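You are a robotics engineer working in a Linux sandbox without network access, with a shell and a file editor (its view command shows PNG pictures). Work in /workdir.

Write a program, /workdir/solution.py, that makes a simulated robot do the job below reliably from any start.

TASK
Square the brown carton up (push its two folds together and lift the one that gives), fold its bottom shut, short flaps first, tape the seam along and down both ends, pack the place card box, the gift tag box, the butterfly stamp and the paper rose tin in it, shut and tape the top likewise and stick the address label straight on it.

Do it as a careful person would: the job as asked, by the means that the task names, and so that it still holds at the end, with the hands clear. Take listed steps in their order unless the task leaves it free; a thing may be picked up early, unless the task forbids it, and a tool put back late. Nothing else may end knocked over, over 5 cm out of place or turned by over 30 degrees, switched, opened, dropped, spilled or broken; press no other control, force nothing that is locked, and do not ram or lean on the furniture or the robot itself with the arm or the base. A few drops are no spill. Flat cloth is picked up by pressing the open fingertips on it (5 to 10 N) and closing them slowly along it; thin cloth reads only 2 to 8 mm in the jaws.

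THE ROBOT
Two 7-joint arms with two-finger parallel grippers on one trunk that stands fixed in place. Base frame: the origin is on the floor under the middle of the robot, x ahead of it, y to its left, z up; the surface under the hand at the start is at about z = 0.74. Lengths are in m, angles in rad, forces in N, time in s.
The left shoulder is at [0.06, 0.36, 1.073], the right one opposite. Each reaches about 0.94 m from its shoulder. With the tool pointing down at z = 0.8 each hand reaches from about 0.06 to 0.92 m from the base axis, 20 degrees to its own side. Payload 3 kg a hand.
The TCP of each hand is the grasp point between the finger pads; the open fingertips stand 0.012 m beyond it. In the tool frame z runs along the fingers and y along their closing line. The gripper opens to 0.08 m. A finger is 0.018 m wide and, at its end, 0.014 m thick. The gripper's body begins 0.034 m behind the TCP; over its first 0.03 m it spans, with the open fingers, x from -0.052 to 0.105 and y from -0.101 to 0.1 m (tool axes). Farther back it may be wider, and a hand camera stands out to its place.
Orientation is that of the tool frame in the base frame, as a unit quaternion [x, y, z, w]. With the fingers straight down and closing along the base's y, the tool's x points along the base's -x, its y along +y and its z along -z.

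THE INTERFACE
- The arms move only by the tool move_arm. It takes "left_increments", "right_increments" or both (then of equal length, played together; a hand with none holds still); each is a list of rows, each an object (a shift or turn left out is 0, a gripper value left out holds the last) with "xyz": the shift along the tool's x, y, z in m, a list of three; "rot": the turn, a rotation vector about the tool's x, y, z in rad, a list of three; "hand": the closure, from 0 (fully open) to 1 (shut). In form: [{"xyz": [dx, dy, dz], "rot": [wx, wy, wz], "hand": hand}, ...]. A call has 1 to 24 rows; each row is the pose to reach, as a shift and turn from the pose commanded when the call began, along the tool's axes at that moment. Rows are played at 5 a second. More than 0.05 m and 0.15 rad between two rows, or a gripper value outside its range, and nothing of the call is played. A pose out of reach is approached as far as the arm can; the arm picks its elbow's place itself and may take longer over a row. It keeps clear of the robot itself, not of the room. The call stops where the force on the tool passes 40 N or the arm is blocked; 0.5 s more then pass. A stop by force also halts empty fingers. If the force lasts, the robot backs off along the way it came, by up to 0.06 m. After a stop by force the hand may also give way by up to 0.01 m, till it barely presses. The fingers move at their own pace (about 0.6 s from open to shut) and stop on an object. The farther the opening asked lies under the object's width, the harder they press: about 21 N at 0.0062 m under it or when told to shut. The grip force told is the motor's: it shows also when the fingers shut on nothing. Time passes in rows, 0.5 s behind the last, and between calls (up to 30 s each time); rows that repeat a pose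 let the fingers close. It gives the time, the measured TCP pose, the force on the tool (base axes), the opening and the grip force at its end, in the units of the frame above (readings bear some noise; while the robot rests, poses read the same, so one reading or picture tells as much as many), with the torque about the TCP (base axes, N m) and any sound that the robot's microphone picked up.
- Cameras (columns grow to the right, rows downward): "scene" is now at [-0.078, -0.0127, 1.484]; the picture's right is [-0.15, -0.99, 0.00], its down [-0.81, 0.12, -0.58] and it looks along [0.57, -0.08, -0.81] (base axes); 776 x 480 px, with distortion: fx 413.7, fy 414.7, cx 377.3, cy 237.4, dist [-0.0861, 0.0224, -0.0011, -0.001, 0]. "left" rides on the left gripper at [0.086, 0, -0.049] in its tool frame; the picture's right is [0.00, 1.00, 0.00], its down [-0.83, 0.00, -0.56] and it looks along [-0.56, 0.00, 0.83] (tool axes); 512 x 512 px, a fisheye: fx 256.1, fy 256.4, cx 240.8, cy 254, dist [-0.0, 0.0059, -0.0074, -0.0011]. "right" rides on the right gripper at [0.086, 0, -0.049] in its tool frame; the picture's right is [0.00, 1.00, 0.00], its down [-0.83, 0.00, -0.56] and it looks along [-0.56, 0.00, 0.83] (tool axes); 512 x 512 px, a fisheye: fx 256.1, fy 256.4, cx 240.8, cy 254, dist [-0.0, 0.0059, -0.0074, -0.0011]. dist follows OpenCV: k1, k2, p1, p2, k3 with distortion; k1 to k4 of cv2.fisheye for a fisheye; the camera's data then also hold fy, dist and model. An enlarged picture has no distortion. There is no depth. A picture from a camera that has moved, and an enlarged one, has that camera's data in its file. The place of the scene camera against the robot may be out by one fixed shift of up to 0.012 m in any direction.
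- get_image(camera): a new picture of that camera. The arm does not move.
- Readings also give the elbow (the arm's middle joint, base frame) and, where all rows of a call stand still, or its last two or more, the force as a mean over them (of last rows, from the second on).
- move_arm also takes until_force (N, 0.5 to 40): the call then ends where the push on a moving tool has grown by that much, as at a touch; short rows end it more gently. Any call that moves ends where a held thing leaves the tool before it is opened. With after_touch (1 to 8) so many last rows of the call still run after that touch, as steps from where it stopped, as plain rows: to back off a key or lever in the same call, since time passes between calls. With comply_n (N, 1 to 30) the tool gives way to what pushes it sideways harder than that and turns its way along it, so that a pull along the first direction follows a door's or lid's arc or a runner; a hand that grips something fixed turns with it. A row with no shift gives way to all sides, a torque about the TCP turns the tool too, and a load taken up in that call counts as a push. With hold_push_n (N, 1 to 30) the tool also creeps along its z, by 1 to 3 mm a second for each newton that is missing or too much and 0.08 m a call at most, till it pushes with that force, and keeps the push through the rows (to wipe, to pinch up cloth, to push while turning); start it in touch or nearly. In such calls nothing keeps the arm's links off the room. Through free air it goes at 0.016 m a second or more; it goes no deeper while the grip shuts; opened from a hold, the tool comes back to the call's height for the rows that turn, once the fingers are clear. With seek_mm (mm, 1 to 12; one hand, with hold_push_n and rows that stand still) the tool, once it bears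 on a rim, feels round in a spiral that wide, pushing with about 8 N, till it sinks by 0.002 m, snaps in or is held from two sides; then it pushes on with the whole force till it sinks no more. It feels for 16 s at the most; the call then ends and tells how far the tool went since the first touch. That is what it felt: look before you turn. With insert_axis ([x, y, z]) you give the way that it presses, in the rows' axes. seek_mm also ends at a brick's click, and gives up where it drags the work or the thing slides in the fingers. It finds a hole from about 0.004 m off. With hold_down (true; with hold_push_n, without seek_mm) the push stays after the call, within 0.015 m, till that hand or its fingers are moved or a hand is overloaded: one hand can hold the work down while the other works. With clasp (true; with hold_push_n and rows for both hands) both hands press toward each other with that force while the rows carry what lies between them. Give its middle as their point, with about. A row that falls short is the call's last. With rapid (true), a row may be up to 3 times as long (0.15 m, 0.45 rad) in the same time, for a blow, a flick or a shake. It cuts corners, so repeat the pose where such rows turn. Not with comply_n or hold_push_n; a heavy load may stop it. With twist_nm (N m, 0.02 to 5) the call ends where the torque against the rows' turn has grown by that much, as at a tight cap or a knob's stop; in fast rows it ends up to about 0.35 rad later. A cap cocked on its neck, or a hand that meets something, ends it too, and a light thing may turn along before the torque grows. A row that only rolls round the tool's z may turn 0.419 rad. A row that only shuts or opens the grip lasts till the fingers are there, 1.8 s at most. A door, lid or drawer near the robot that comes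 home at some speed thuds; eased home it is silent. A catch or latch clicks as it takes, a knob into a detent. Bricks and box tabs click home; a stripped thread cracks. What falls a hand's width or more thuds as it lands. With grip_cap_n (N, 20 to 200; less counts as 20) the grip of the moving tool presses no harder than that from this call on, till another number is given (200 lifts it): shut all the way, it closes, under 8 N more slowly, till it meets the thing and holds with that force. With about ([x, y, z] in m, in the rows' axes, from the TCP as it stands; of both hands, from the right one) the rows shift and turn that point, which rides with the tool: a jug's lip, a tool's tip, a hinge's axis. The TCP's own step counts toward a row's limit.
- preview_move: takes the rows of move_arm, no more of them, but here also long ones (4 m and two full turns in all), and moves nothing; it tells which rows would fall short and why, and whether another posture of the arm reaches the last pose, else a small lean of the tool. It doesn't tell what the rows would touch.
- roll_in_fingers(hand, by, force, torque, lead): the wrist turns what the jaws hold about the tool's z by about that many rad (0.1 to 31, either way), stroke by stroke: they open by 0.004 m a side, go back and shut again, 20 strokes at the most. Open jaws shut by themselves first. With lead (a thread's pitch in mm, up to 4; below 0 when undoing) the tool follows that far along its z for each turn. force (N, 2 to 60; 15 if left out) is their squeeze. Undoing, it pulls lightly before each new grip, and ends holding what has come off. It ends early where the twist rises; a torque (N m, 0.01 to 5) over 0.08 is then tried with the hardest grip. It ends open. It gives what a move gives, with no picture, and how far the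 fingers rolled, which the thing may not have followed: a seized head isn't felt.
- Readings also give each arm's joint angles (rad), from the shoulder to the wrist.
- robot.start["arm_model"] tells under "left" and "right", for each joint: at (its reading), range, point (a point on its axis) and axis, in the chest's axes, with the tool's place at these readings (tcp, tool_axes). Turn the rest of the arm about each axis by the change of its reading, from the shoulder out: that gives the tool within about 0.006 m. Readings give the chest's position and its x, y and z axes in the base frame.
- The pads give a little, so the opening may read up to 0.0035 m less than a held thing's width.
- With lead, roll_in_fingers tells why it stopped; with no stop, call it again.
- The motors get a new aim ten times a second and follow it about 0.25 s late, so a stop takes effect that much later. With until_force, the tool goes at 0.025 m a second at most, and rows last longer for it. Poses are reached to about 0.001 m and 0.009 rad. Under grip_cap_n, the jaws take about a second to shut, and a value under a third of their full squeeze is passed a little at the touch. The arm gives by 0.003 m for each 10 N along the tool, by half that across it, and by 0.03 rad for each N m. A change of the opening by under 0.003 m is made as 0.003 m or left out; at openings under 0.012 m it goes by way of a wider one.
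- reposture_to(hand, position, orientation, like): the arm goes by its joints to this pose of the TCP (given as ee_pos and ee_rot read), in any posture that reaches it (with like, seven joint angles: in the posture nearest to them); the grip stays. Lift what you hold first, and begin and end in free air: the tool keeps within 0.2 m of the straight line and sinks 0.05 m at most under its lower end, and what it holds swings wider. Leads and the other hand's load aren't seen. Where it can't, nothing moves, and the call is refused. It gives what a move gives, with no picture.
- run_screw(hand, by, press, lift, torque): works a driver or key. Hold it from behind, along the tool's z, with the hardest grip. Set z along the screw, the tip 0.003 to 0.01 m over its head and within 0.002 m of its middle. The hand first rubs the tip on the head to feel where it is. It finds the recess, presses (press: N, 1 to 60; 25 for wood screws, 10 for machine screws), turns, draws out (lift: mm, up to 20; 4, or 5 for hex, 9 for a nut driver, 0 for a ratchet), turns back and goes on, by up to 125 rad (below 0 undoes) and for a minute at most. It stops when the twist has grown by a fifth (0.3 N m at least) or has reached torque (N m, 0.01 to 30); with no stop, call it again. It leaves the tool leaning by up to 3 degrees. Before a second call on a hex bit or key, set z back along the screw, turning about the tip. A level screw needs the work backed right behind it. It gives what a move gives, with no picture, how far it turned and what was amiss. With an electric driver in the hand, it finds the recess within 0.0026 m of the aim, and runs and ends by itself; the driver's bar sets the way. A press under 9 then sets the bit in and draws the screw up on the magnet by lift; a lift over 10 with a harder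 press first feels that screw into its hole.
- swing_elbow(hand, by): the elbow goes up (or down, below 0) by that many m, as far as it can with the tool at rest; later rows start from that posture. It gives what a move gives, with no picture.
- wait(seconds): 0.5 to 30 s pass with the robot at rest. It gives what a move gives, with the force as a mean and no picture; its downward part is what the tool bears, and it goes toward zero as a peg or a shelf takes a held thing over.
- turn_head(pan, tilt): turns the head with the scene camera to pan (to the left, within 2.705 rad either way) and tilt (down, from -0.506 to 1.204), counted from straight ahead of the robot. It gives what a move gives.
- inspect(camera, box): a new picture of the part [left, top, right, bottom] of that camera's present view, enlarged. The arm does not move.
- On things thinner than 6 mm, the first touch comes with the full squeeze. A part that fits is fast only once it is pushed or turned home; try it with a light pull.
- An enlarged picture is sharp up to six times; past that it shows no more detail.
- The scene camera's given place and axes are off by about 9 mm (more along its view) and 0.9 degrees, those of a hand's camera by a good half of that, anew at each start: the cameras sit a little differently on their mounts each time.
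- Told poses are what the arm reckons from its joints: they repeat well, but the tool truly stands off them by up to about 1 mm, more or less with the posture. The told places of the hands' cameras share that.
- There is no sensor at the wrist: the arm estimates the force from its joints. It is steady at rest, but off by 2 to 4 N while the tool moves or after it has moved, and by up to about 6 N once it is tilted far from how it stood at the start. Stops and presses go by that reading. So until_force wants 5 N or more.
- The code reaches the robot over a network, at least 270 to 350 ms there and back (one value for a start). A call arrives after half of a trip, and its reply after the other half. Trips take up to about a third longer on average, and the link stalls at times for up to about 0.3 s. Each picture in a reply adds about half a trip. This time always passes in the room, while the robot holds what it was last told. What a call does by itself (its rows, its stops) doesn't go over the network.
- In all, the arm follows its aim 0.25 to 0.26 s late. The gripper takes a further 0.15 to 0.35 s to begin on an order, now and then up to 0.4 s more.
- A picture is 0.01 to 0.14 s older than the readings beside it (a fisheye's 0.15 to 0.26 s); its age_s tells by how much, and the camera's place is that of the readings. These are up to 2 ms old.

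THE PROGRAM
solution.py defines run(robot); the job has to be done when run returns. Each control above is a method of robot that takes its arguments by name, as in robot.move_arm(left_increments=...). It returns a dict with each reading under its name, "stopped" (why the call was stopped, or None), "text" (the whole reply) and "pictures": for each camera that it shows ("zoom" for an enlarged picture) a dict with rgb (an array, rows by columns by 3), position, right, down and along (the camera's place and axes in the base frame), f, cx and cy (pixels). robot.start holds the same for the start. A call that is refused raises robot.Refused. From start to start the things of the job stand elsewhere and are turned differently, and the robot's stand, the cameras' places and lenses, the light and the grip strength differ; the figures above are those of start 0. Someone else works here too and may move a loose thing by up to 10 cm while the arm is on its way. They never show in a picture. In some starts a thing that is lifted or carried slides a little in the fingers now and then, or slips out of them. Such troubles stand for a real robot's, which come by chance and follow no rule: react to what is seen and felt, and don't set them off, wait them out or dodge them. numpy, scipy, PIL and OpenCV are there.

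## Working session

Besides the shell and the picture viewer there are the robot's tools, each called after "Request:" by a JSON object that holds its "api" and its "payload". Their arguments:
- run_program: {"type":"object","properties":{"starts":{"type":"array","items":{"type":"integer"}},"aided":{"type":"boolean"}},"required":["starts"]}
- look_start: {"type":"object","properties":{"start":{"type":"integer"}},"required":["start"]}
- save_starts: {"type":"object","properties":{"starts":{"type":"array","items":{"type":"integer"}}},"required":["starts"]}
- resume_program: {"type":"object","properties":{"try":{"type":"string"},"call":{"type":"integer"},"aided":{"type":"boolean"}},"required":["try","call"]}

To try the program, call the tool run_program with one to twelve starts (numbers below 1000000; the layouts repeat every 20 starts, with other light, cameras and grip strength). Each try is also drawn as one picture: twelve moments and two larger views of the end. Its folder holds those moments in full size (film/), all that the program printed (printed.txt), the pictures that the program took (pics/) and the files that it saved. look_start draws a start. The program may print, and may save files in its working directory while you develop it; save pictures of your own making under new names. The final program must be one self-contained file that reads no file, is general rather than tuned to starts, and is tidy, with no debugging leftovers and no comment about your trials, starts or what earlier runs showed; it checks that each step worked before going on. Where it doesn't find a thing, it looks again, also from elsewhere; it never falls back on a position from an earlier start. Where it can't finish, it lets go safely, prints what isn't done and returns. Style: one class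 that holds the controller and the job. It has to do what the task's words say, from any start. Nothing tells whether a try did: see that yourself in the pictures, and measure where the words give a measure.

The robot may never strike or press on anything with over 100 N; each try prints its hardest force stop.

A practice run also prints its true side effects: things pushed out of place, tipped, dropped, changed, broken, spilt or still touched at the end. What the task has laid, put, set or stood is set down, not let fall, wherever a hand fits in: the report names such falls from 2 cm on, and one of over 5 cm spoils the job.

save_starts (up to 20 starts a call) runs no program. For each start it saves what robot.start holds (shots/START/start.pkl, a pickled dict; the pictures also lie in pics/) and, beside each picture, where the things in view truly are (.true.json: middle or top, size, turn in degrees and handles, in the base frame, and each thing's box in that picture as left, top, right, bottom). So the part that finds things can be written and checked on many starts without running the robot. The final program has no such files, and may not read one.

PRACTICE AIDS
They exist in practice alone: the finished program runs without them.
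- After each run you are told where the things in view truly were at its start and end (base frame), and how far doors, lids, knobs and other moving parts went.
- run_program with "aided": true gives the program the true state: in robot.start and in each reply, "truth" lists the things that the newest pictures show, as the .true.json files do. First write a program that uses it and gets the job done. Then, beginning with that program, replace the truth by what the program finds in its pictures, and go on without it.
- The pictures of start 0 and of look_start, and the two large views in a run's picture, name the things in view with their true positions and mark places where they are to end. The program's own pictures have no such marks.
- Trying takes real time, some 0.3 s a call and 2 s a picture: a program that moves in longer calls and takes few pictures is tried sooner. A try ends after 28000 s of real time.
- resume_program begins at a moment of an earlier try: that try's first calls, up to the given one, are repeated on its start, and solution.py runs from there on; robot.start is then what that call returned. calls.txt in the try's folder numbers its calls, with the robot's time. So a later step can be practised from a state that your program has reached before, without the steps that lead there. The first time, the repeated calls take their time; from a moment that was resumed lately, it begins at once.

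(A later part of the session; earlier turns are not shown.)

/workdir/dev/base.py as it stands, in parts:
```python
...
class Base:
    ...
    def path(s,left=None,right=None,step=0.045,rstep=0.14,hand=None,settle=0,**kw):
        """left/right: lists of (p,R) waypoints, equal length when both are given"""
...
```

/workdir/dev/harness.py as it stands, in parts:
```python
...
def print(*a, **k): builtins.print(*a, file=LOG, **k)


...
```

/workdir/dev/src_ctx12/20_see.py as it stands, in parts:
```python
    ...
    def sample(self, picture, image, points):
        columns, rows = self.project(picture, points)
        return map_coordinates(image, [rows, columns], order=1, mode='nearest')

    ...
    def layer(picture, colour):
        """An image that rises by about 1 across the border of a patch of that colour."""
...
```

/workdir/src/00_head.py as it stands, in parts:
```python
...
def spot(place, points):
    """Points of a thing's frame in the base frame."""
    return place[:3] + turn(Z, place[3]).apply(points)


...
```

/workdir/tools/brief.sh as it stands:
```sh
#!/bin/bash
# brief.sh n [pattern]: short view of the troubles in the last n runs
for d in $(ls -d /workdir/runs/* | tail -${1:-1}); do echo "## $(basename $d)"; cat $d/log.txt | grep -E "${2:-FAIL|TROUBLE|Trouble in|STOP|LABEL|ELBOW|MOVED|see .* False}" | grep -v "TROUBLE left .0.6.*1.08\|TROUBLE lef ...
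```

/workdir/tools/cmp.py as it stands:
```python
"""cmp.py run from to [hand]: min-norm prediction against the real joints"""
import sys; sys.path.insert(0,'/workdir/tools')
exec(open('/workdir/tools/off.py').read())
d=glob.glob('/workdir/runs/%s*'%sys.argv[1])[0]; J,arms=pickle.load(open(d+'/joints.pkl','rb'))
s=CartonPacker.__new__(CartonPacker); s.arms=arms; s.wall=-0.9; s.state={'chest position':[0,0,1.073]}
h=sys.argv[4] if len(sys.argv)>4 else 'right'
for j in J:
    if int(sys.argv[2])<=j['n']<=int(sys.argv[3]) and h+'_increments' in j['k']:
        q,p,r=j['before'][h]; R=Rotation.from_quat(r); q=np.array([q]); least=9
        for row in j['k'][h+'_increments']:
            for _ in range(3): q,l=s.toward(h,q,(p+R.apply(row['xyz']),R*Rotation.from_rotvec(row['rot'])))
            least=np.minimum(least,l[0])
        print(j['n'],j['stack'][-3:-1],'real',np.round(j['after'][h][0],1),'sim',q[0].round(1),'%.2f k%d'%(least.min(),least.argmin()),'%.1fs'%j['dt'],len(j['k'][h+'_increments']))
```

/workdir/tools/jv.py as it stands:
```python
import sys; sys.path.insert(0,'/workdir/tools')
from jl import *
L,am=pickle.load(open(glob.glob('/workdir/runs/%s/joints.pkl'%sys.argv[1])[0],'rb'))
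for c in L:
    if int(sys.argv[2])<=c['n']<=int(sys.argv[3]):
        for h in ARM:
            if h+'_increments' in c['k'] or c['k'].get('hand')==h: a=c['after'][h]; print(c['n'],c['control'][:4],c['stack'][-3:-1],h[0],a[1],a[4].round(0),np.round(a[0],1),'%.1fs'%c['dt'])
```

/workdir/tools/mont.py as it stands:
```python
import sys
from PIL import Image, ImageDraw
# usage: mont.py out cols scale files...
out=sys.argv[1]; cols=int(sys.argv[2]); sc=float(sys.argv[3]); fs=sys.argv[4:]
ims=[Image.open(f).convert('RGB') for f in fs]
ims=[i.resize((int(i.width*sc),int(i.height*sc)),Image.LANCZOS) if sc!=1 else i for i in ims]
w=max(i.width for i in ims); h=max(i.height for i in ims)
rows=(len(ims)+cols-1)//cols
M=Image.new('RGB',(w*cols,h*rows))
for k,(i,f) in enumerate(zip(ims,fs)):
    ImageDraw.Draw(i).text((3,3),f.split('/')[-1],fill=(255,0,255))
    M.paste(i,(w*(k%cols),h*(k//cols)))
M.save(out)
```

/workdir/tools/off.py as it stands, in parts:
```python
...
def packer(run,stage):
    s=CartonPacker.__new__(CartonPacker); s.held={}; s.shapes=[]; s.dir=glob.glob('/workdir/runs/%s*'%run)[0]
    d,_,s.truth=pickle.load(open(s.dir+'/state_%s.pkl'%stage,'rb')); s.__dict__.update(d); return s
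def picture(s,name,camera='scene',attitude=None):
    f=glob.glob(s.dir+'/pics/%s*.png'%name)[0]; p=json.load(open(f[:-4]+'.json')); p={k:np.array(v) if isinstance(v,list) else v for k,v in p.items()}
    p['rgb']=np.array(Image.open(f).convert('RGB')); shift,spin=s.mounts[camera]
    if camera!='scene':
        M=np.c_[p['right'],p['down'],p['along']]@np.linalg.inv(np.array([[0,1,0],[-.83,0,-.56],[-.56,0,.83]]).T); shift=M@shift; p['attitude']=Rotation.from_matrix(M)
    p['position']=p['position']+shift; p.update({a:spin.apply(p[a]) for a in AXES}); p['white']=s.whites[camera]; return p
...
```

Request:
{"api": "run_program", "payload": {"starts": [80,99,90,94], "aided": true}}

```text
start 80: the program ran to its end; ended at 264 s after 128 calls; force stops 0; side effects: none; picture: runs/083_start80/film.png
truly, at the start (base frame, m): brown carton middle [0.365, 0.015, 0.742], turned -88.0 degrees; place card box middle [0.489, 0.374, 0.762], turned -8.0 degrees; brown carton inside top [0.32, 0.013, 0.818], turned -88.0 degrees; gift tag box middle [0.582, 0.364, 0.76], turned -8.0 degrees; butterfly stamp middle [0.471, 0.243, 0.759], turned -3.0 degrees; paper rose tin middle [0.564, 0.23, 0.762], turned -8.0 degrees; address label middle [0.439, -0.511, 0.815], turned -108.0 degrees; carton leaflet middle [0.714, -0.14, 0.873], turned -89.0 degrees; order board middle [0.527, 0.306, 0.743], turned -8.0 degrees; brown carton back top flap middle [0.458, -0.133, 0.751], turned to 0.0 degrees (shut 90.0, open 0.0); brown carton front top flap middle [0.453, 0.017, 0.742], turned to 0.0 degrees (shut 90.0, open 0.0); red parcel tape gun middle [0.403, -0.317, 0.769], turned 3.0 degrees; brown carton back wall middle [0.369, -0.135, 0.751], turned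 to 178.0 degrees (shut 90.0, open 0.0); brown carton left top flap middle [0.448, 0.052, 0.748], turned to 0.0 degrees (shut 90.0, open 0.0); brown carton left wall middle [0.363, 0.05, 0.748], turned to 2.0 degrees (shut 90.0, open 0.0); brown carton back bottom flap middle [0.28, -0.138, 0.751], turned to 0.0 degrees (shut 90.0, open 0.0)
truly, at the end (base frame, m): brown carton middle [0.365, 0.015, 0.742], turned -88.0 degrees; place card box middle [0.489, 0.374, 0.762], turned -8.0 degrees; brown carton inside top [0.32, 0.013, 0.818], turned -88.0 degrees; gift tag box middle [0.582, 0.364, 0.76], turned -8.0 degrees; butterfly stamp middle [0.471, 0.243, 0.759], turned -3.0 degrees; paper rose tin middle [0.564, 0.23, 0.762], turned -8.0 degrees; address label middle [0.439, -0.511, 0.815], turned -108.0 degrees; label feeder middle [0.464, -0.519, 0.777], turned -108.0 degrees; order board middle [0.527, 0.306, 0.743], turned -8.0 degrees; red parcel tape gun middle [0.403, -0.317, 0.769], turned 3.0 degrees; carton leaflet middle [0.714, -0.14, 0.873], turned -89.0 degrees; brown carton right top flap middle [0.455, -0.168, 0.744], turned to -0.0 degrees (shut 90.0, open 0.0); brown carton back top flap middle [0.458, -0.133, 0.751], turned to 0.0 degrees (shut 90.0, open 0.0)
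truly, parts that move: brown carton back top flap turns from 90 (shut) to 0 (open) degrees: 0 at the start, 0 to 0 on the way, 0 at the end; brown carton front top flap turns from 90 (shut) to 0 (open) degrees: 0 at the start, 0 to 0 on the way, 0 at the end; brown carton back wall turns from 90 (shut) to 0 (open) degrees: 178 at the start, 178 to 178 on the way, 178 at the end; brown carton left top flap turns from 90 (shut) to 0 (open) degrees: 0 at the start, 0 to 0 on the way, 0 at the end; brown carton left wall turns from 90 (shut) to 0 (open) degrees: 2 at the start, 2 to 2 on the way, 2 at the end; brown carton back bottom flap turns from 90 (shut) to 0 (open) degrees: 0 at the start, 0 to 0 on the way, 0 at the end; brown carton right top flap turns from 90 (shut) to 0 (open) degrees: -0 at the start, -0 to -0 on the way, -0 at the end; brown carton right wall turns from 90 (shut) to 0 (open) degrees: 2 at the start, 2 to 2 on the way, 2 at the end

start 99: the program ran to its end; ended at 1406 s after 613 calls; force stops 0; side effects: none; picture: runs/083_start99/film.png
truly, at the start (base frame, m): brown carton middle [0.356, 0.149, 0.742], turned -85.0 degrees; place card box middle [0.442, 0.388, 0.762], turned 100.0 degrees; brown carton inside top [0.312, 0.146, 0.818], turned -85.0 degrees; gift tag box middle [0.423, 0.48, 0.76], turned 100.0 degrees; butterfly stamp middle [0.572, 0.41, 0.759], turned 105.0 degrees; paper rose tin middle [0.556, 0.502, 0.762], turned 100.0 degrees; address label middle [0.468, -0.418, 0.815], turned -94.0 degrees; order board middle [0.495, 0.444, 0.743], turned 100.0 degrees; carton leaflet middle [0.722, 0.074, 0.873], turned -83.0 degrees; brown carton back top flap middle [0.457, 0.008, 0.751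], turned to 0.0 degrees (shut 90.0, open 0.0); brown carton front top flap middle [0.445, 0.157, 0.742], turned to 0.0 degrees (shut 90.0, open 0.0); brown carton left top flap middle [0.438, 0.192, 0.748], turned to 0.0 degrees (shut 90.0, open 0.0); brown carton back wall middle [0.369, 0.0, 0.751], turned to 178.0 degrees (shut 90.0, open 0.0); brown carton left wall middle [0.353, 0.184, 0.748], turned to 2.0 degrees (shut 90.0, open 0.0); brown carton back bottom flap middle [0.28, -0.008, 0.751], turned to 0.0 degrees (shut 90.0, open 0.0); brown carton left bottom flap middle [0.268, 0.177, 0.748], turned to 0.0 degrees (shut 90.0, open 0.0)
truly, at the end (base frame, m): brown carton middle [0.501, 0.126, 0.792], turned -108.0 degrees; paper rose tin middle [0.416, 0.148, 0.819], turned -83.0 degrees; address label middle [0.461, 0.134, 0.845], turned -19.0 degrees; label feeder middle [0.494, -0.42, 0.777], turned -94.0 degrees; brown carton left top flap middle [0.45, 0.216, 0.839], turned to 90.0 degrees (shut 90.0, open 0.0); brown carton left wall middle [0.46, 0.253, 0.792], turned to 87.5 degrees (shut 90.0, open 0.0); order board middle [0.495, 0.444, 0.743], turned 100.0 degrees; brown carton front top flap middle [0.464, 0.138, 0.843], turned to 90.3 degrees (shut 90.0, open 0.0); red parcel tape gun middle [0.405, -0.24, 0.769], turned -5.0 degrees; brown carton back top flap middle [0.389, 0.155, 0.843], turned to 90.1 degrees (shut 90.0, open 0.0); carton leaflet middle [0.722, 0.074, 0.873], turned -83.0 degrees; tea towel middle [0.695, -0.686, 0.756], its own corners [[0.67, -0.613, 0.741], [0.567, -0.709, 0.741], [0.812, -0.739, 0.744], [0.743, -0.571, 0.742]], 28% lying open; brown carton back wall middle [0.352, 0.167, 0.792], turned to 92.5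 degrees (shut 90.0, open 0.0); brown carton right top flap middle [0.403, 0.077, 0.839], turned to 90.9 degrees (shut 90.0, open 0.0)
truly, parts that move: brown carton back top flap turns from 90 (shut) to 0 (open) degrees: 0 at the start, -86.7 to 90.4 on the way, 90.1 at the end; brown carton front top flap turns from 90 (shut) to 0 (open) degrees: 0 at the start, -86.6 to 90.3 on the way, 90.3 at the end; brown carton left top flap turns from 90 (shut) to 0 (open) degrees: 0 at the start, 0 to 167.1 on the way, 90 at the end; brown carton back wall turns from 90 (shut) to 0 (open) degrees: 178 at the start, 46.1 to 178 on the way, 92.5 at the end; brown carton left wall turns from 90 (shut) to 0 (open) degrees: 2 at the start, 2 to 133.9 on the way, 87.5 at the end; brown carton back bottom flap turns from 90 (shut) to 0 (open) degrees: 0 at the start, 0 to 90.3 on the way, 90 at the end; brown carton left bottom flap turns from 90 (shut) to 0 (open) degrees: 0 at the start, 0 to 165.8 on the way, 89.7 at the end; brown carton right wall turns from 90 (shut) to 0 (open) degrees: 2 at the start, 2 to 133.9 on the way, 87.5 at the end

start 90: the program ran to its end; ended at 1312 s after 585 calls; force stops 0; side effects: none; picture: runs/083_start90/film.png
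truly, at the start (base frame, m): brown carton middle [0.439, 0.207, 0.742], turned -79.0 degrees; place card box middle [0.638, 0.53, 0.762], turned -140.0 degrees; brown carton inside top [0.395, 0.198, 0.818], turned -79.0 degrees; gift tag box middle [0.568, 0.467, 0.76], turned -140.0 degrees; butterfly stamp middle [0.553, 0.631, 0.759], turned -135.0 degrees; paper rose tin middle [0.481, 0.571, 0.762], turned -140.0 degrees; address label middle [0.406, -0.306, 0.815], turned -82.0 degrees; brown carton back top flap middle [0.555, 0.078, 0.751], turned to -0.0 degrees (shut 90.0, open 0.0); brown carton back wall middle [0.468, 0.06, 0.751], turned to 178.0 degrees (shut 90.0, open 0.0); carton leaflet middle [0.705, 0.156, 0.873], turned -89.0 degrees; brown carton back bottom flap middle [0.381, 0.043, 0.751], turned to 0.0 degrees (shut 90.0, open 0.0); red parcel tape gun middle [0.414, -0.124, 0.769], turned -12.0 degrees; brown carton left wall middle [0.432, 0.242, 0.748], turned to 2.0 degrees (shut 90.0, open 0.0); brown carton front top flap middle [0.526, 0.225, 0.742], turned to 0.0 degrees (shut 90.0, open 0.0); brown carton left bottom flap middle [0.348, 0.225, 0.748], turned to 0.0 degrees (shut 90.0, open 0.0); brown carton left top flap middle [0.515, 0.258, 0.748], turned to 0.0 degrees (shut 90.0, open 0.0)
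truly, at the end (base frame, m): brown carton middle [0.5, 0.215, 0.792], turned -108.0 degrees; address label middle [0.457, 0.22, 0.845], turned 162.0 degrees; brown carton left top flap middle [0.45, 0.306, 0.839], turned to 90.0 degrees (shut 90.0, open 0.0); brown carton front top flap middle [0.463, 0.227, 0.843], turned to 90.3 degrees (shut 90.0, open 0.0); brown carton left wall middle [0.461, 0.342, 0.792], turned to 87.5 degrees (shut 90.0, open 0.0); brown carton back top flap middle [0.388, 0.245, 0.843], turned to 90.1 degrees (shut 90.0, open 0.0); label feeder middle [0.432, -0.302, 0.777], turned -82.0 degrees; order board middle [0.562, 0.547, 0.743], turned -140.0 degrees; carton leaflet middle [0.705, 0.156, 0.873], turned -89.0 degrees; tea towel middle [0.695, -0.585, 0.756], its own corners [[0.67, -0.513, 0.741], [0.567, -0.609, 0.741], [0.812, -0.639, 0.744], [0.743, -0.47, 0.742]], 28% lying open; brown carton right top flap middle [0.401, 0.167, 0.838], turned to 91.1 degrees (shut 90.0, open 0.0); brown carton back wall middle [0.352, 0.257, 0.792], turned to 92.5 degrees (shut 90.0, open 0.0); red parcel tape gun middle [0.426, -0.125, 0.769], turned -13.0 degrees; brown carton right wall middle [0.391, 0.13, 0.792], turned to 87.5 degrees (shut 90.0, open 0.0)
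truly, parts that move: brown carton back top flap turns from 90 (shut) to 0 (open) degrees: -0 at the start, -87.1 to 90.3 on the way, 90.1 at the end; brown carton back wall turns from 90 (shut) to 0 (open) degrees: 178 at the start, 45.8 to 178 on the way, 92.5 at the end; brown carton back bottom flap turns from 90 (shut) to 0 (open) degrees: 0 at the start, 0 to 90.3 on the way, 90 at the end; brown carton left wall turns from 90 (shut) to 0 (open) degrees: 2 at the start, 2 to 134.2 on the way, 87.5 at the end; brown carton front top flap turns from 90 (shut) to 0 (open) degrees: 0 at the start, -86.9 to 90.3 on the way, 90.3 at the end; brown carton left bottom flap turns from 90 (shut) to 0 (open) degrees: 0 at the start, 0 to 167.2 on the way, 89.7 at the end; brown carton left top flap turns from 90 (shut) to 0 (open) degrees: 0 at the start, 0 to 164.7 on the way, 90 at the end; brown carton right bottom flap turns from 90 (shut) to 0 (open) degrees: -0 at the start, -0 to 166.5 on the way, 89.7 at the end

start 94: the program ran to its end; ended at 1283 s after 562 calls; force stops 0; side effects: none; picture: runs/083_start94/film.png
truly, at the start (base frame, m): brown carton middle [0.415, 0.064, 0.742], turned -66.0 degrees; place card box middle [0.416, 0.33, 0.762], turned 81.0 degrees; brown carton inside top [0.374, 0.046, 0.818], turned -66.0 degrees; gift tag box middle [0.427, 0.423, 0.76], turned 81.0 degrees; butterfly stamp middle [0.546, 0.309, 0.759], turned 86.0 degrees; paper rose tin middle [0.561, 0.402, 0.762], turned 81.0 degrees; address label middle [0.499, -0.448, 0.815], turned -82.0 degrees; order board middle [0.484, 0.366, 0.743], turned 81.0 degrees; brown carton back top flap middle [0.556, -0.038, 0.751], turned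 to 0.0 degrees (shut 90.0, open 0.0); brown carton back wall middle [0.475, -0.074, 0.751], turned to 178.0 degrees (shut 90.0, open 0.0); carton leaflet middle [0.768, 0.046, 0.873], turned -98.0 degrees; red parcel tape gun middle [0.486, -0.28, 0.769], turned 6.0 degrees; brown carton back bottom flap middle [0.393, -0.109, 0.751], turned to 0.0 degrees (shut 90.0, open 0.0); brown carton left top flap middle [0.479, 0.13, 0.748], turned to 0.0 degrees (shut 90.0, open 0.0); brown carton front top flap middle [0.496, 0.099, 0.742], turned to 0.0 degrees (shut 90.0, open 0.0); brown carton left wall middle [0.401, 0.096, 0.748], turned to 2.0 degrees (shut 90.0, open 0.0)
truly, at the end (base frame, m): brown carton middle [0.586, 0.047, 0.792], turned -107.0 degrees; paper rose tin middle [0.5, 0.067, 0.819], turned -101.0 degrees; address label middle [0.544, 0.052, 0.845], turned -17.0 degrees; label feeder middle [0.525, -0.444, 0.777], turned -82.0 degrees; red parcel tape gun middle [0.482, -0.261, 0.769], turned 13.0 degrees; order board middle [0.484, 0.366, 0.743], turned 81.0 degrees; brown carton left top flap middle [0.535, 0.136, 0.839], turned to 90.0 degrees (shut 90.0, open 0.0); brown carton left wall middle [0.544, 0.173, 0.792], turned to 87.6 degrees (shut 90.0, open 0.0); brown carton front top flap middle [0.55, 0.058, 0.843], turned to 90.3 degrees (shut 90.0, open 0.0); brown carton back top flap middle [0.474, 0.074, 0.843], turned to 90.1 degrees (shut 90.0, open 0.0)
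truly, parts that move: brown carton back top flap turns from 90 (shut) to 0 (open) degrees: 0 at the start, -85.9 to 90.3 on the way, 90.1 at the end; brown carton back wall turns from 90 (shut) to 0 (open) degrees: 178 at the start, 45.5 to 178 on the way, 92.4 at the end; brown carton back bottom flap turns from 90 (shut) to 0 (open) degrees: 0 at the start, 0 to 90.3 on the way, 90 at the end; brown carton left top flap turns from 90 (shut) to 0 (open) degrees: 0 at the start, 0 to 166 on the way, 90 at the end; brown carton front top flap turns from 90 (shut) to 0 (open) degrees: 0 at the start, -86.6 to 90.3 on the way, 90.3 at the end; brown carton left wall turns from 90 (shut) to 0 (open) degrees: 2 at the start, 2 to 134.5 on the way, 87.6 at the end; brown carton right bottom flap turns from 90 (shut) to 0 (open) degrees: -0 at the start, -0 to 166.6 on the way, 89.7 at the end; brown carton right wall turns from 90 (shut) to 0 (open) degrees: 2 at the start, 2 to 90.6 on the way, 87.6 at the end
```

```bash
cd /workdir; tools/brief.sh 4 "FAIL|TROUBLE|Trouble|STOP|LABEL|ELBOW|MOVED|see .* False|repose" 10
```

```text
## 083_start80
TROUBLE at call 49 t 105 [make_room:935, slide_gun:1184]
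TROUBLE left [0.6 0.401 1.079] [ 0.4 -0.4 -1.6] [-1.58 0.55 1.7 2.04 -0.59 1.24 0.34]
TROUBLE right [ 0.339 -0.336 0.878] [1.2 0.3 0.7] [-0.08 -0.28 0.18 2.92 0.09 0.76 -0.04]
Trouble: the gun could not be moved.
TROUBLE at call 85 t 180 [make_room:935, slide_gun:1184]
TROUBLE right [ 0.34 -0.337 0.877] [1.1 1.3 0.1] [-0.06 -0.27 0.16 2.92 0.07 0.76 -0.02]
Trouble: the gun could not be moved.
TROUBLE at call 121 t 252 [make_room:935, slide_gun:1184]
TROUBLE right [ 0.341 -0.336 0.877] [0.6 0.3 1. ] [-0.08 -0.27 0.18 2.91 0.08 0.76 -0.03]
Trouble: the gun could not be moved.
## 083_start90
 #166 STOP stopped in row 5 (right hand): the held thing left the tool [attempt, turn_on, move]
 #212 repose right [put_gun_down, carry] False [-1.3 1.2 1.8 2.4 0.1 1.2 -2.6]
 #395 repose right [put_gun_down, carry] False [-1.3 1.3 1.9 2.5 0.1 1.2 -2.5]
TROUBLE at call 467 t 1046 [tape_half:1286, stroke:1258, roll:1252, move:331]
TROUBLE left [0.448 0.298 0.859] [-3.9 1. 14.8] [-1.66 1.33 1.42 2.57 -1.14 1.07 -1.15]
TROUBLE right [0.414 0.183 1.058] [ 0.4 1.8 -5.4] [ 2.86 -1.42 -1.54 1.71 -0.41 1.14 -1.92]
Trouble: the right hand fell short of its pose.
 #518 repose right [put_gun_down, carry] False [-1.4 1.2 2. 2.6 0.2 1.1 -2.6]
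LABEL off [ 9. -4. 2.] yaw 0.0 [0.845, 0.845]
## 083_start94
 #171 STOP stopped in row 5 (left hand): the held thing left the tool [attempt, turn_on, move]
LABEL off [ 7. -4. 2.] yaw 0.0 [0.845, 0.845]
## 083_start99
 #209 STOP stopped in row 1 (right hand): the held thing left the tool [tape_half, stroke, take_gun, move]
TROUBLE at call 209 t 498 [tape_half:1286, stroke:1255, take_gun:1208, move:324, check_loads:341]
TROUBLE left [0.443 0.148 0.934] [-1. -0.4 2.3] [-1.31 1.26 1.59 2.54 -1.07 1. -0.77]
TROUBLE right [ 0.451 -0.254 0.824] [ 0. -0.6 -0.2] [ 0.87 0.2 -0.61 2.62 -2.18 0.25 -0.39]
Trouble: the gun slipped out of the right hand.
 #399 see carton False score 0.18 moved [0. 0. 0.] err carton -2.0 1.5 0.0
 #406 see carton False score 0.17 moved [0. 0. 0.] err carton -3.2 -1.3 -0.2
LABEL off [ 5. -2. 2.] yaw -1.0 [0.845, 0.845]
```

```bash
cd /workdir; python3 tools/jv.py 083_start80 19 30 | cut -c1-150; sed -n 19,30p runs/083_start80/calls.txt | tr '\n' ';'; python3 tools/cmp.py 083_start90 464 467;  python3 tools/jv.py 083_start90 456 458; python3 tools/cmp.py 083_start90 211 216; ls runs/083_start80/pics | sed -n 28,40p | grep png
```

```text
20 move ['grasp', 'hover'] r [ 0.355 -0.337  0.878] [2. 1. 1.] [-1.9  0.7  1.8  2.8 -0.8  1.   0.6] 13.7s
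22 move ['grasp', 'play'] r [ 0.366 -0.336  0.827] [0. 0. 0.] [-1.6  0.6  1.5  2.8 -0.9  0.8  0.6] 1.9s
23 move ['grasp', 'play'] r [ 0.355 -0.336  0.788] [2. 1. 1.] [-1.4  0.6  1.2  2.8 -1.   0.7  0.7] 2.7s
25 move ['grasp', 'play'] r [ 0.365 -0.336  0.826] [2. 2. 0.] [-1.6  0.5  1.5  2.8 -0.8  0.8  0.6] 2.5s
26 move ['hover', 'rise'] r [ 0.365 -0.336  1.05 ] [ 2.  1. -0.] [-2.1  0.9  2.3  2.6 -0.5  1.5  0.6] 3.3s
27 repo ['hover', 'prepare'] r [ 0.366 -0.336  1.05 ] [ 2.  1. -0.] [-0.1 -0.6  0.1  2.6  0.1  1.3 -0.1] 7.2s
28 move ['grasp', 'hover'] r [ 0.34  -0.336  0.877] [ 2.  1. -1.] [-0.1 -0.3  0.2  2.9  0.1  0.8 -0. ] 2.2s
30 move ['hover', 'rise'] r [ 0.365 -0.337  1.05 ] [ 1.  2. -1.] [-0.1 -0.6  0.1  2.6  0.1  1.3 -0.1] 3.6s
19 35.5 s get_image;20 48.0 s move_arm;21 48.4 s get_image;22 49.9 s move_arm;23 52.6 s move_arm;24 53.0 s get_image;25 55.1 s move_arm;26 58.4 s move_arm;27 65.6 s reposture_to;28 67.8 s move_arm;29 68.1 s get_image;30 71.4 s move_arm;464 ['take_gun', 'shift'] real [ 1.1  0.2 -0.4  2.7 -1.8  0.4 -0.5] sim [ 1.1  0.2 -0.4  2.7 -1.8  0.4 -0.5] 0.24 k14 2.1s 6
465 ['stroke', 'take_gun'] real [ 2.  -1.1 -1.4  2.4  0.1  1.  -2.5] sim [ 2.  -1.  -1.4  2.5  0.2  1.  -2.6] 0.20 k10 3.8s 15
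466 ['stroke', 'roll'] real [ 2.9 -1.4 -1.5  1.7 -0.4  1.1 -1.9] sim [ 2.9 -1.  -1.8  1.7  0.1  1.1 -2.2] -0.05 k7 2.9s 5
467 ['stroke', 'roll'] real [ 2.9 -1.4 -1.5  1.7 -0.4  1.1 -1.9] sim [ 2.9 -1.4 -1.6  1.7 -0.4  1.1 -1.9] -0.01 k7 1.1s 4
457 repo ['hover', 'prepare'] r [ 0.429 -0.132  1.05 ] [-3. -1. -0.] [ 1.1 -0.5 -0.4  2.7 -1.   0.8 -1.5] 7.2s
458 move ['grasp', 'hover'] r [ 0.386 -0.133  0.868] [-0. -1. -1.] [ 1.  -0.  -0.4  2.7 -1.6  0.4 -0.8] 2.3s
211 ['carry', 'rise'] real [-1.3  1.2  1.8  2.4  0.1  1.2 -2.6] sim [-1.3  1.2  1.8  2.4  0.1  1.2 -2.6] 0.50 k8 1.2s 2
214 ['put_gun_down', 'carry'] real [-1.6 -0.3  2.3  2.7 -1.8  0.3 -0.5] sim [-1.6 -0.3  2.2  2.7 -1.8  0.3 -0.5] 0.23 k17 2.6s 9
215 ['put_gun_down', 'play'] real [-1.7 -0.4  2.4  2.6 -1.9  0.2 -0.2] sim [-1.7 -0.4  2.4  2.6 -1.9  0.2 -0.3] 0.12 k14 1.8s 5
216 ['put_gun_down', 'play'] real [-1.7 -0.4  2.4  2.6 -2.   0.2 -0.2] sim [-1.7 -0.4  2.4  2.6 -2.   0.2 -0.2] 0.09 k14 1.8s 5
026_right.png
029_right.png
036_right.png
040_right.png
044_right.png
049_right.png
053_right.png
```

```bash
cd /workdir; d=runs/083_start80/pics; ls $d | grep png | sed -n 12,18p | tr '\n' ' '; python3 tools/mont.py /tmp/m.png 3 0.7 $d/021_right.png $d/026_right.png $d/029_right.png; grep -c "see gun" runs/083_start80/log.txt
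```

```text
022_scene.png 023_scene.png 026_right.png 029_right.png 036_right.png 040_right.png 044_right.png 0Traceback (most recent call last):
  File "/workdir/tools/mont.py", line 5, in <module>
    ims=[Image.open(f).convert('RGB') for f in fs]
         ~~~~~~~~~~^^^
    fp = builtins.open(filename, "rb")
FileNotFoundError: [Errno 2] No such file or directory: 'runs/083_start80/pics/021_right.png'
```

View /tmp/m.png

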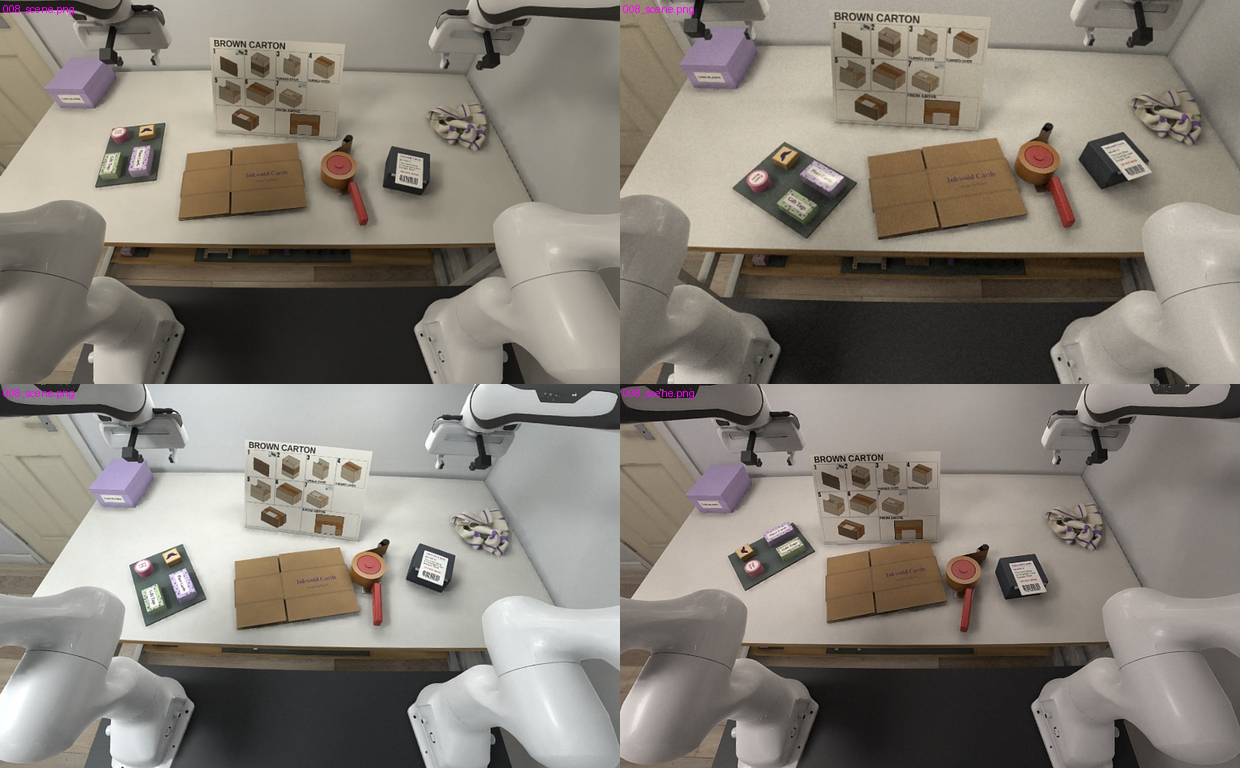

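```bash
cd /workdir; d=runs/083_start80/pics; python3 tools/mont.py /tmp/m.png 2 0.7 $d/026_right.png $d/029_right.png
```

```text
(no output)
```

View /tmp/m.png

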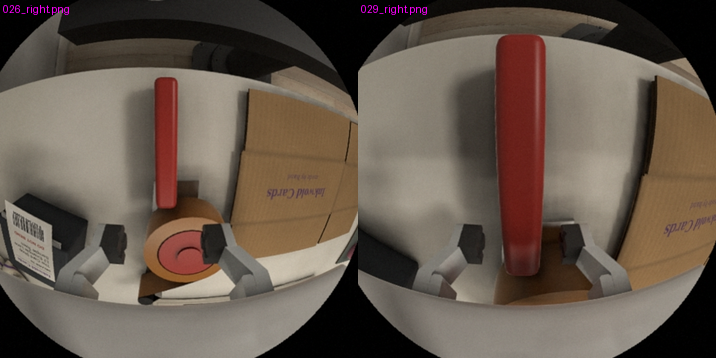

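```bash
cd /workdir; cat > /tmp/h.py <<'E'
import sys; sys.path.insert(0,'/workdir/tools')
exec(open('/workdir/tools/off.py').read())
s=packer('083_start80',1); g=s.places['gun']; print(g, s.truth['red parcel tape gun'])
for n in ('026_right','029_right'):
    p=picture(s,n,'right'); L=s.layer(p,'red'); xs=np.arange(-0.08,0.1,0.001)
    for z in (0.04,0.029):
        v=s.sample(p,L,spot(g,np.c_[xs,0*xs,0*xs+z])); on=xs[v>0.5]; print(n,z,on.min().round(3),on[np.r_[np.diff(on)>0.002,True]][0].round(3))
E
python3 /tmp/h.py; d=runs/081_start42/pics; ls $d | grep png | tail -8 | tr '\n' ' '; ls runs/079_start30/pics | grep png | tail -5
```

```text
[ 0.312 -0.341  0.74   3.464] {'name': 'red parcel tape gun', 'centre': [0.403, -0.317, 0.769], 'size': [0.307, 0.125, 0.058], 'yaw': 3.0, 'tilt': 0, 'foot_top_z': [0.74, 0.798], 'handles': [[0.311, -0.338, 0.769]]}
026_right 0.04 -0.061 0.073
026_right 0.029 -0.063 0.079
029_right 0.04 -0.061 0.074
029_right 0.029 -0.066 0.087
161_right.png 164_scene.png 169_scene.png 170_zoom.png 173_scene.png 175_right.png 178_scene.png 183_scene.png 164_zoom.png
167_scene.png
169_left.png
172_scene.png
177_scene.png
```

```bash
cd /workdir; d=runs/081_start42/pics; e=runs/079_start30/pics; python3 tools/mont.py /tmp/m.png 3 0.62 $d/170_zoom.png $d/175_right.png $d/173_scene.png $e/164_zoom.png $e/169_left.png $e/167_scene.png
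```

```text
(no output)
```

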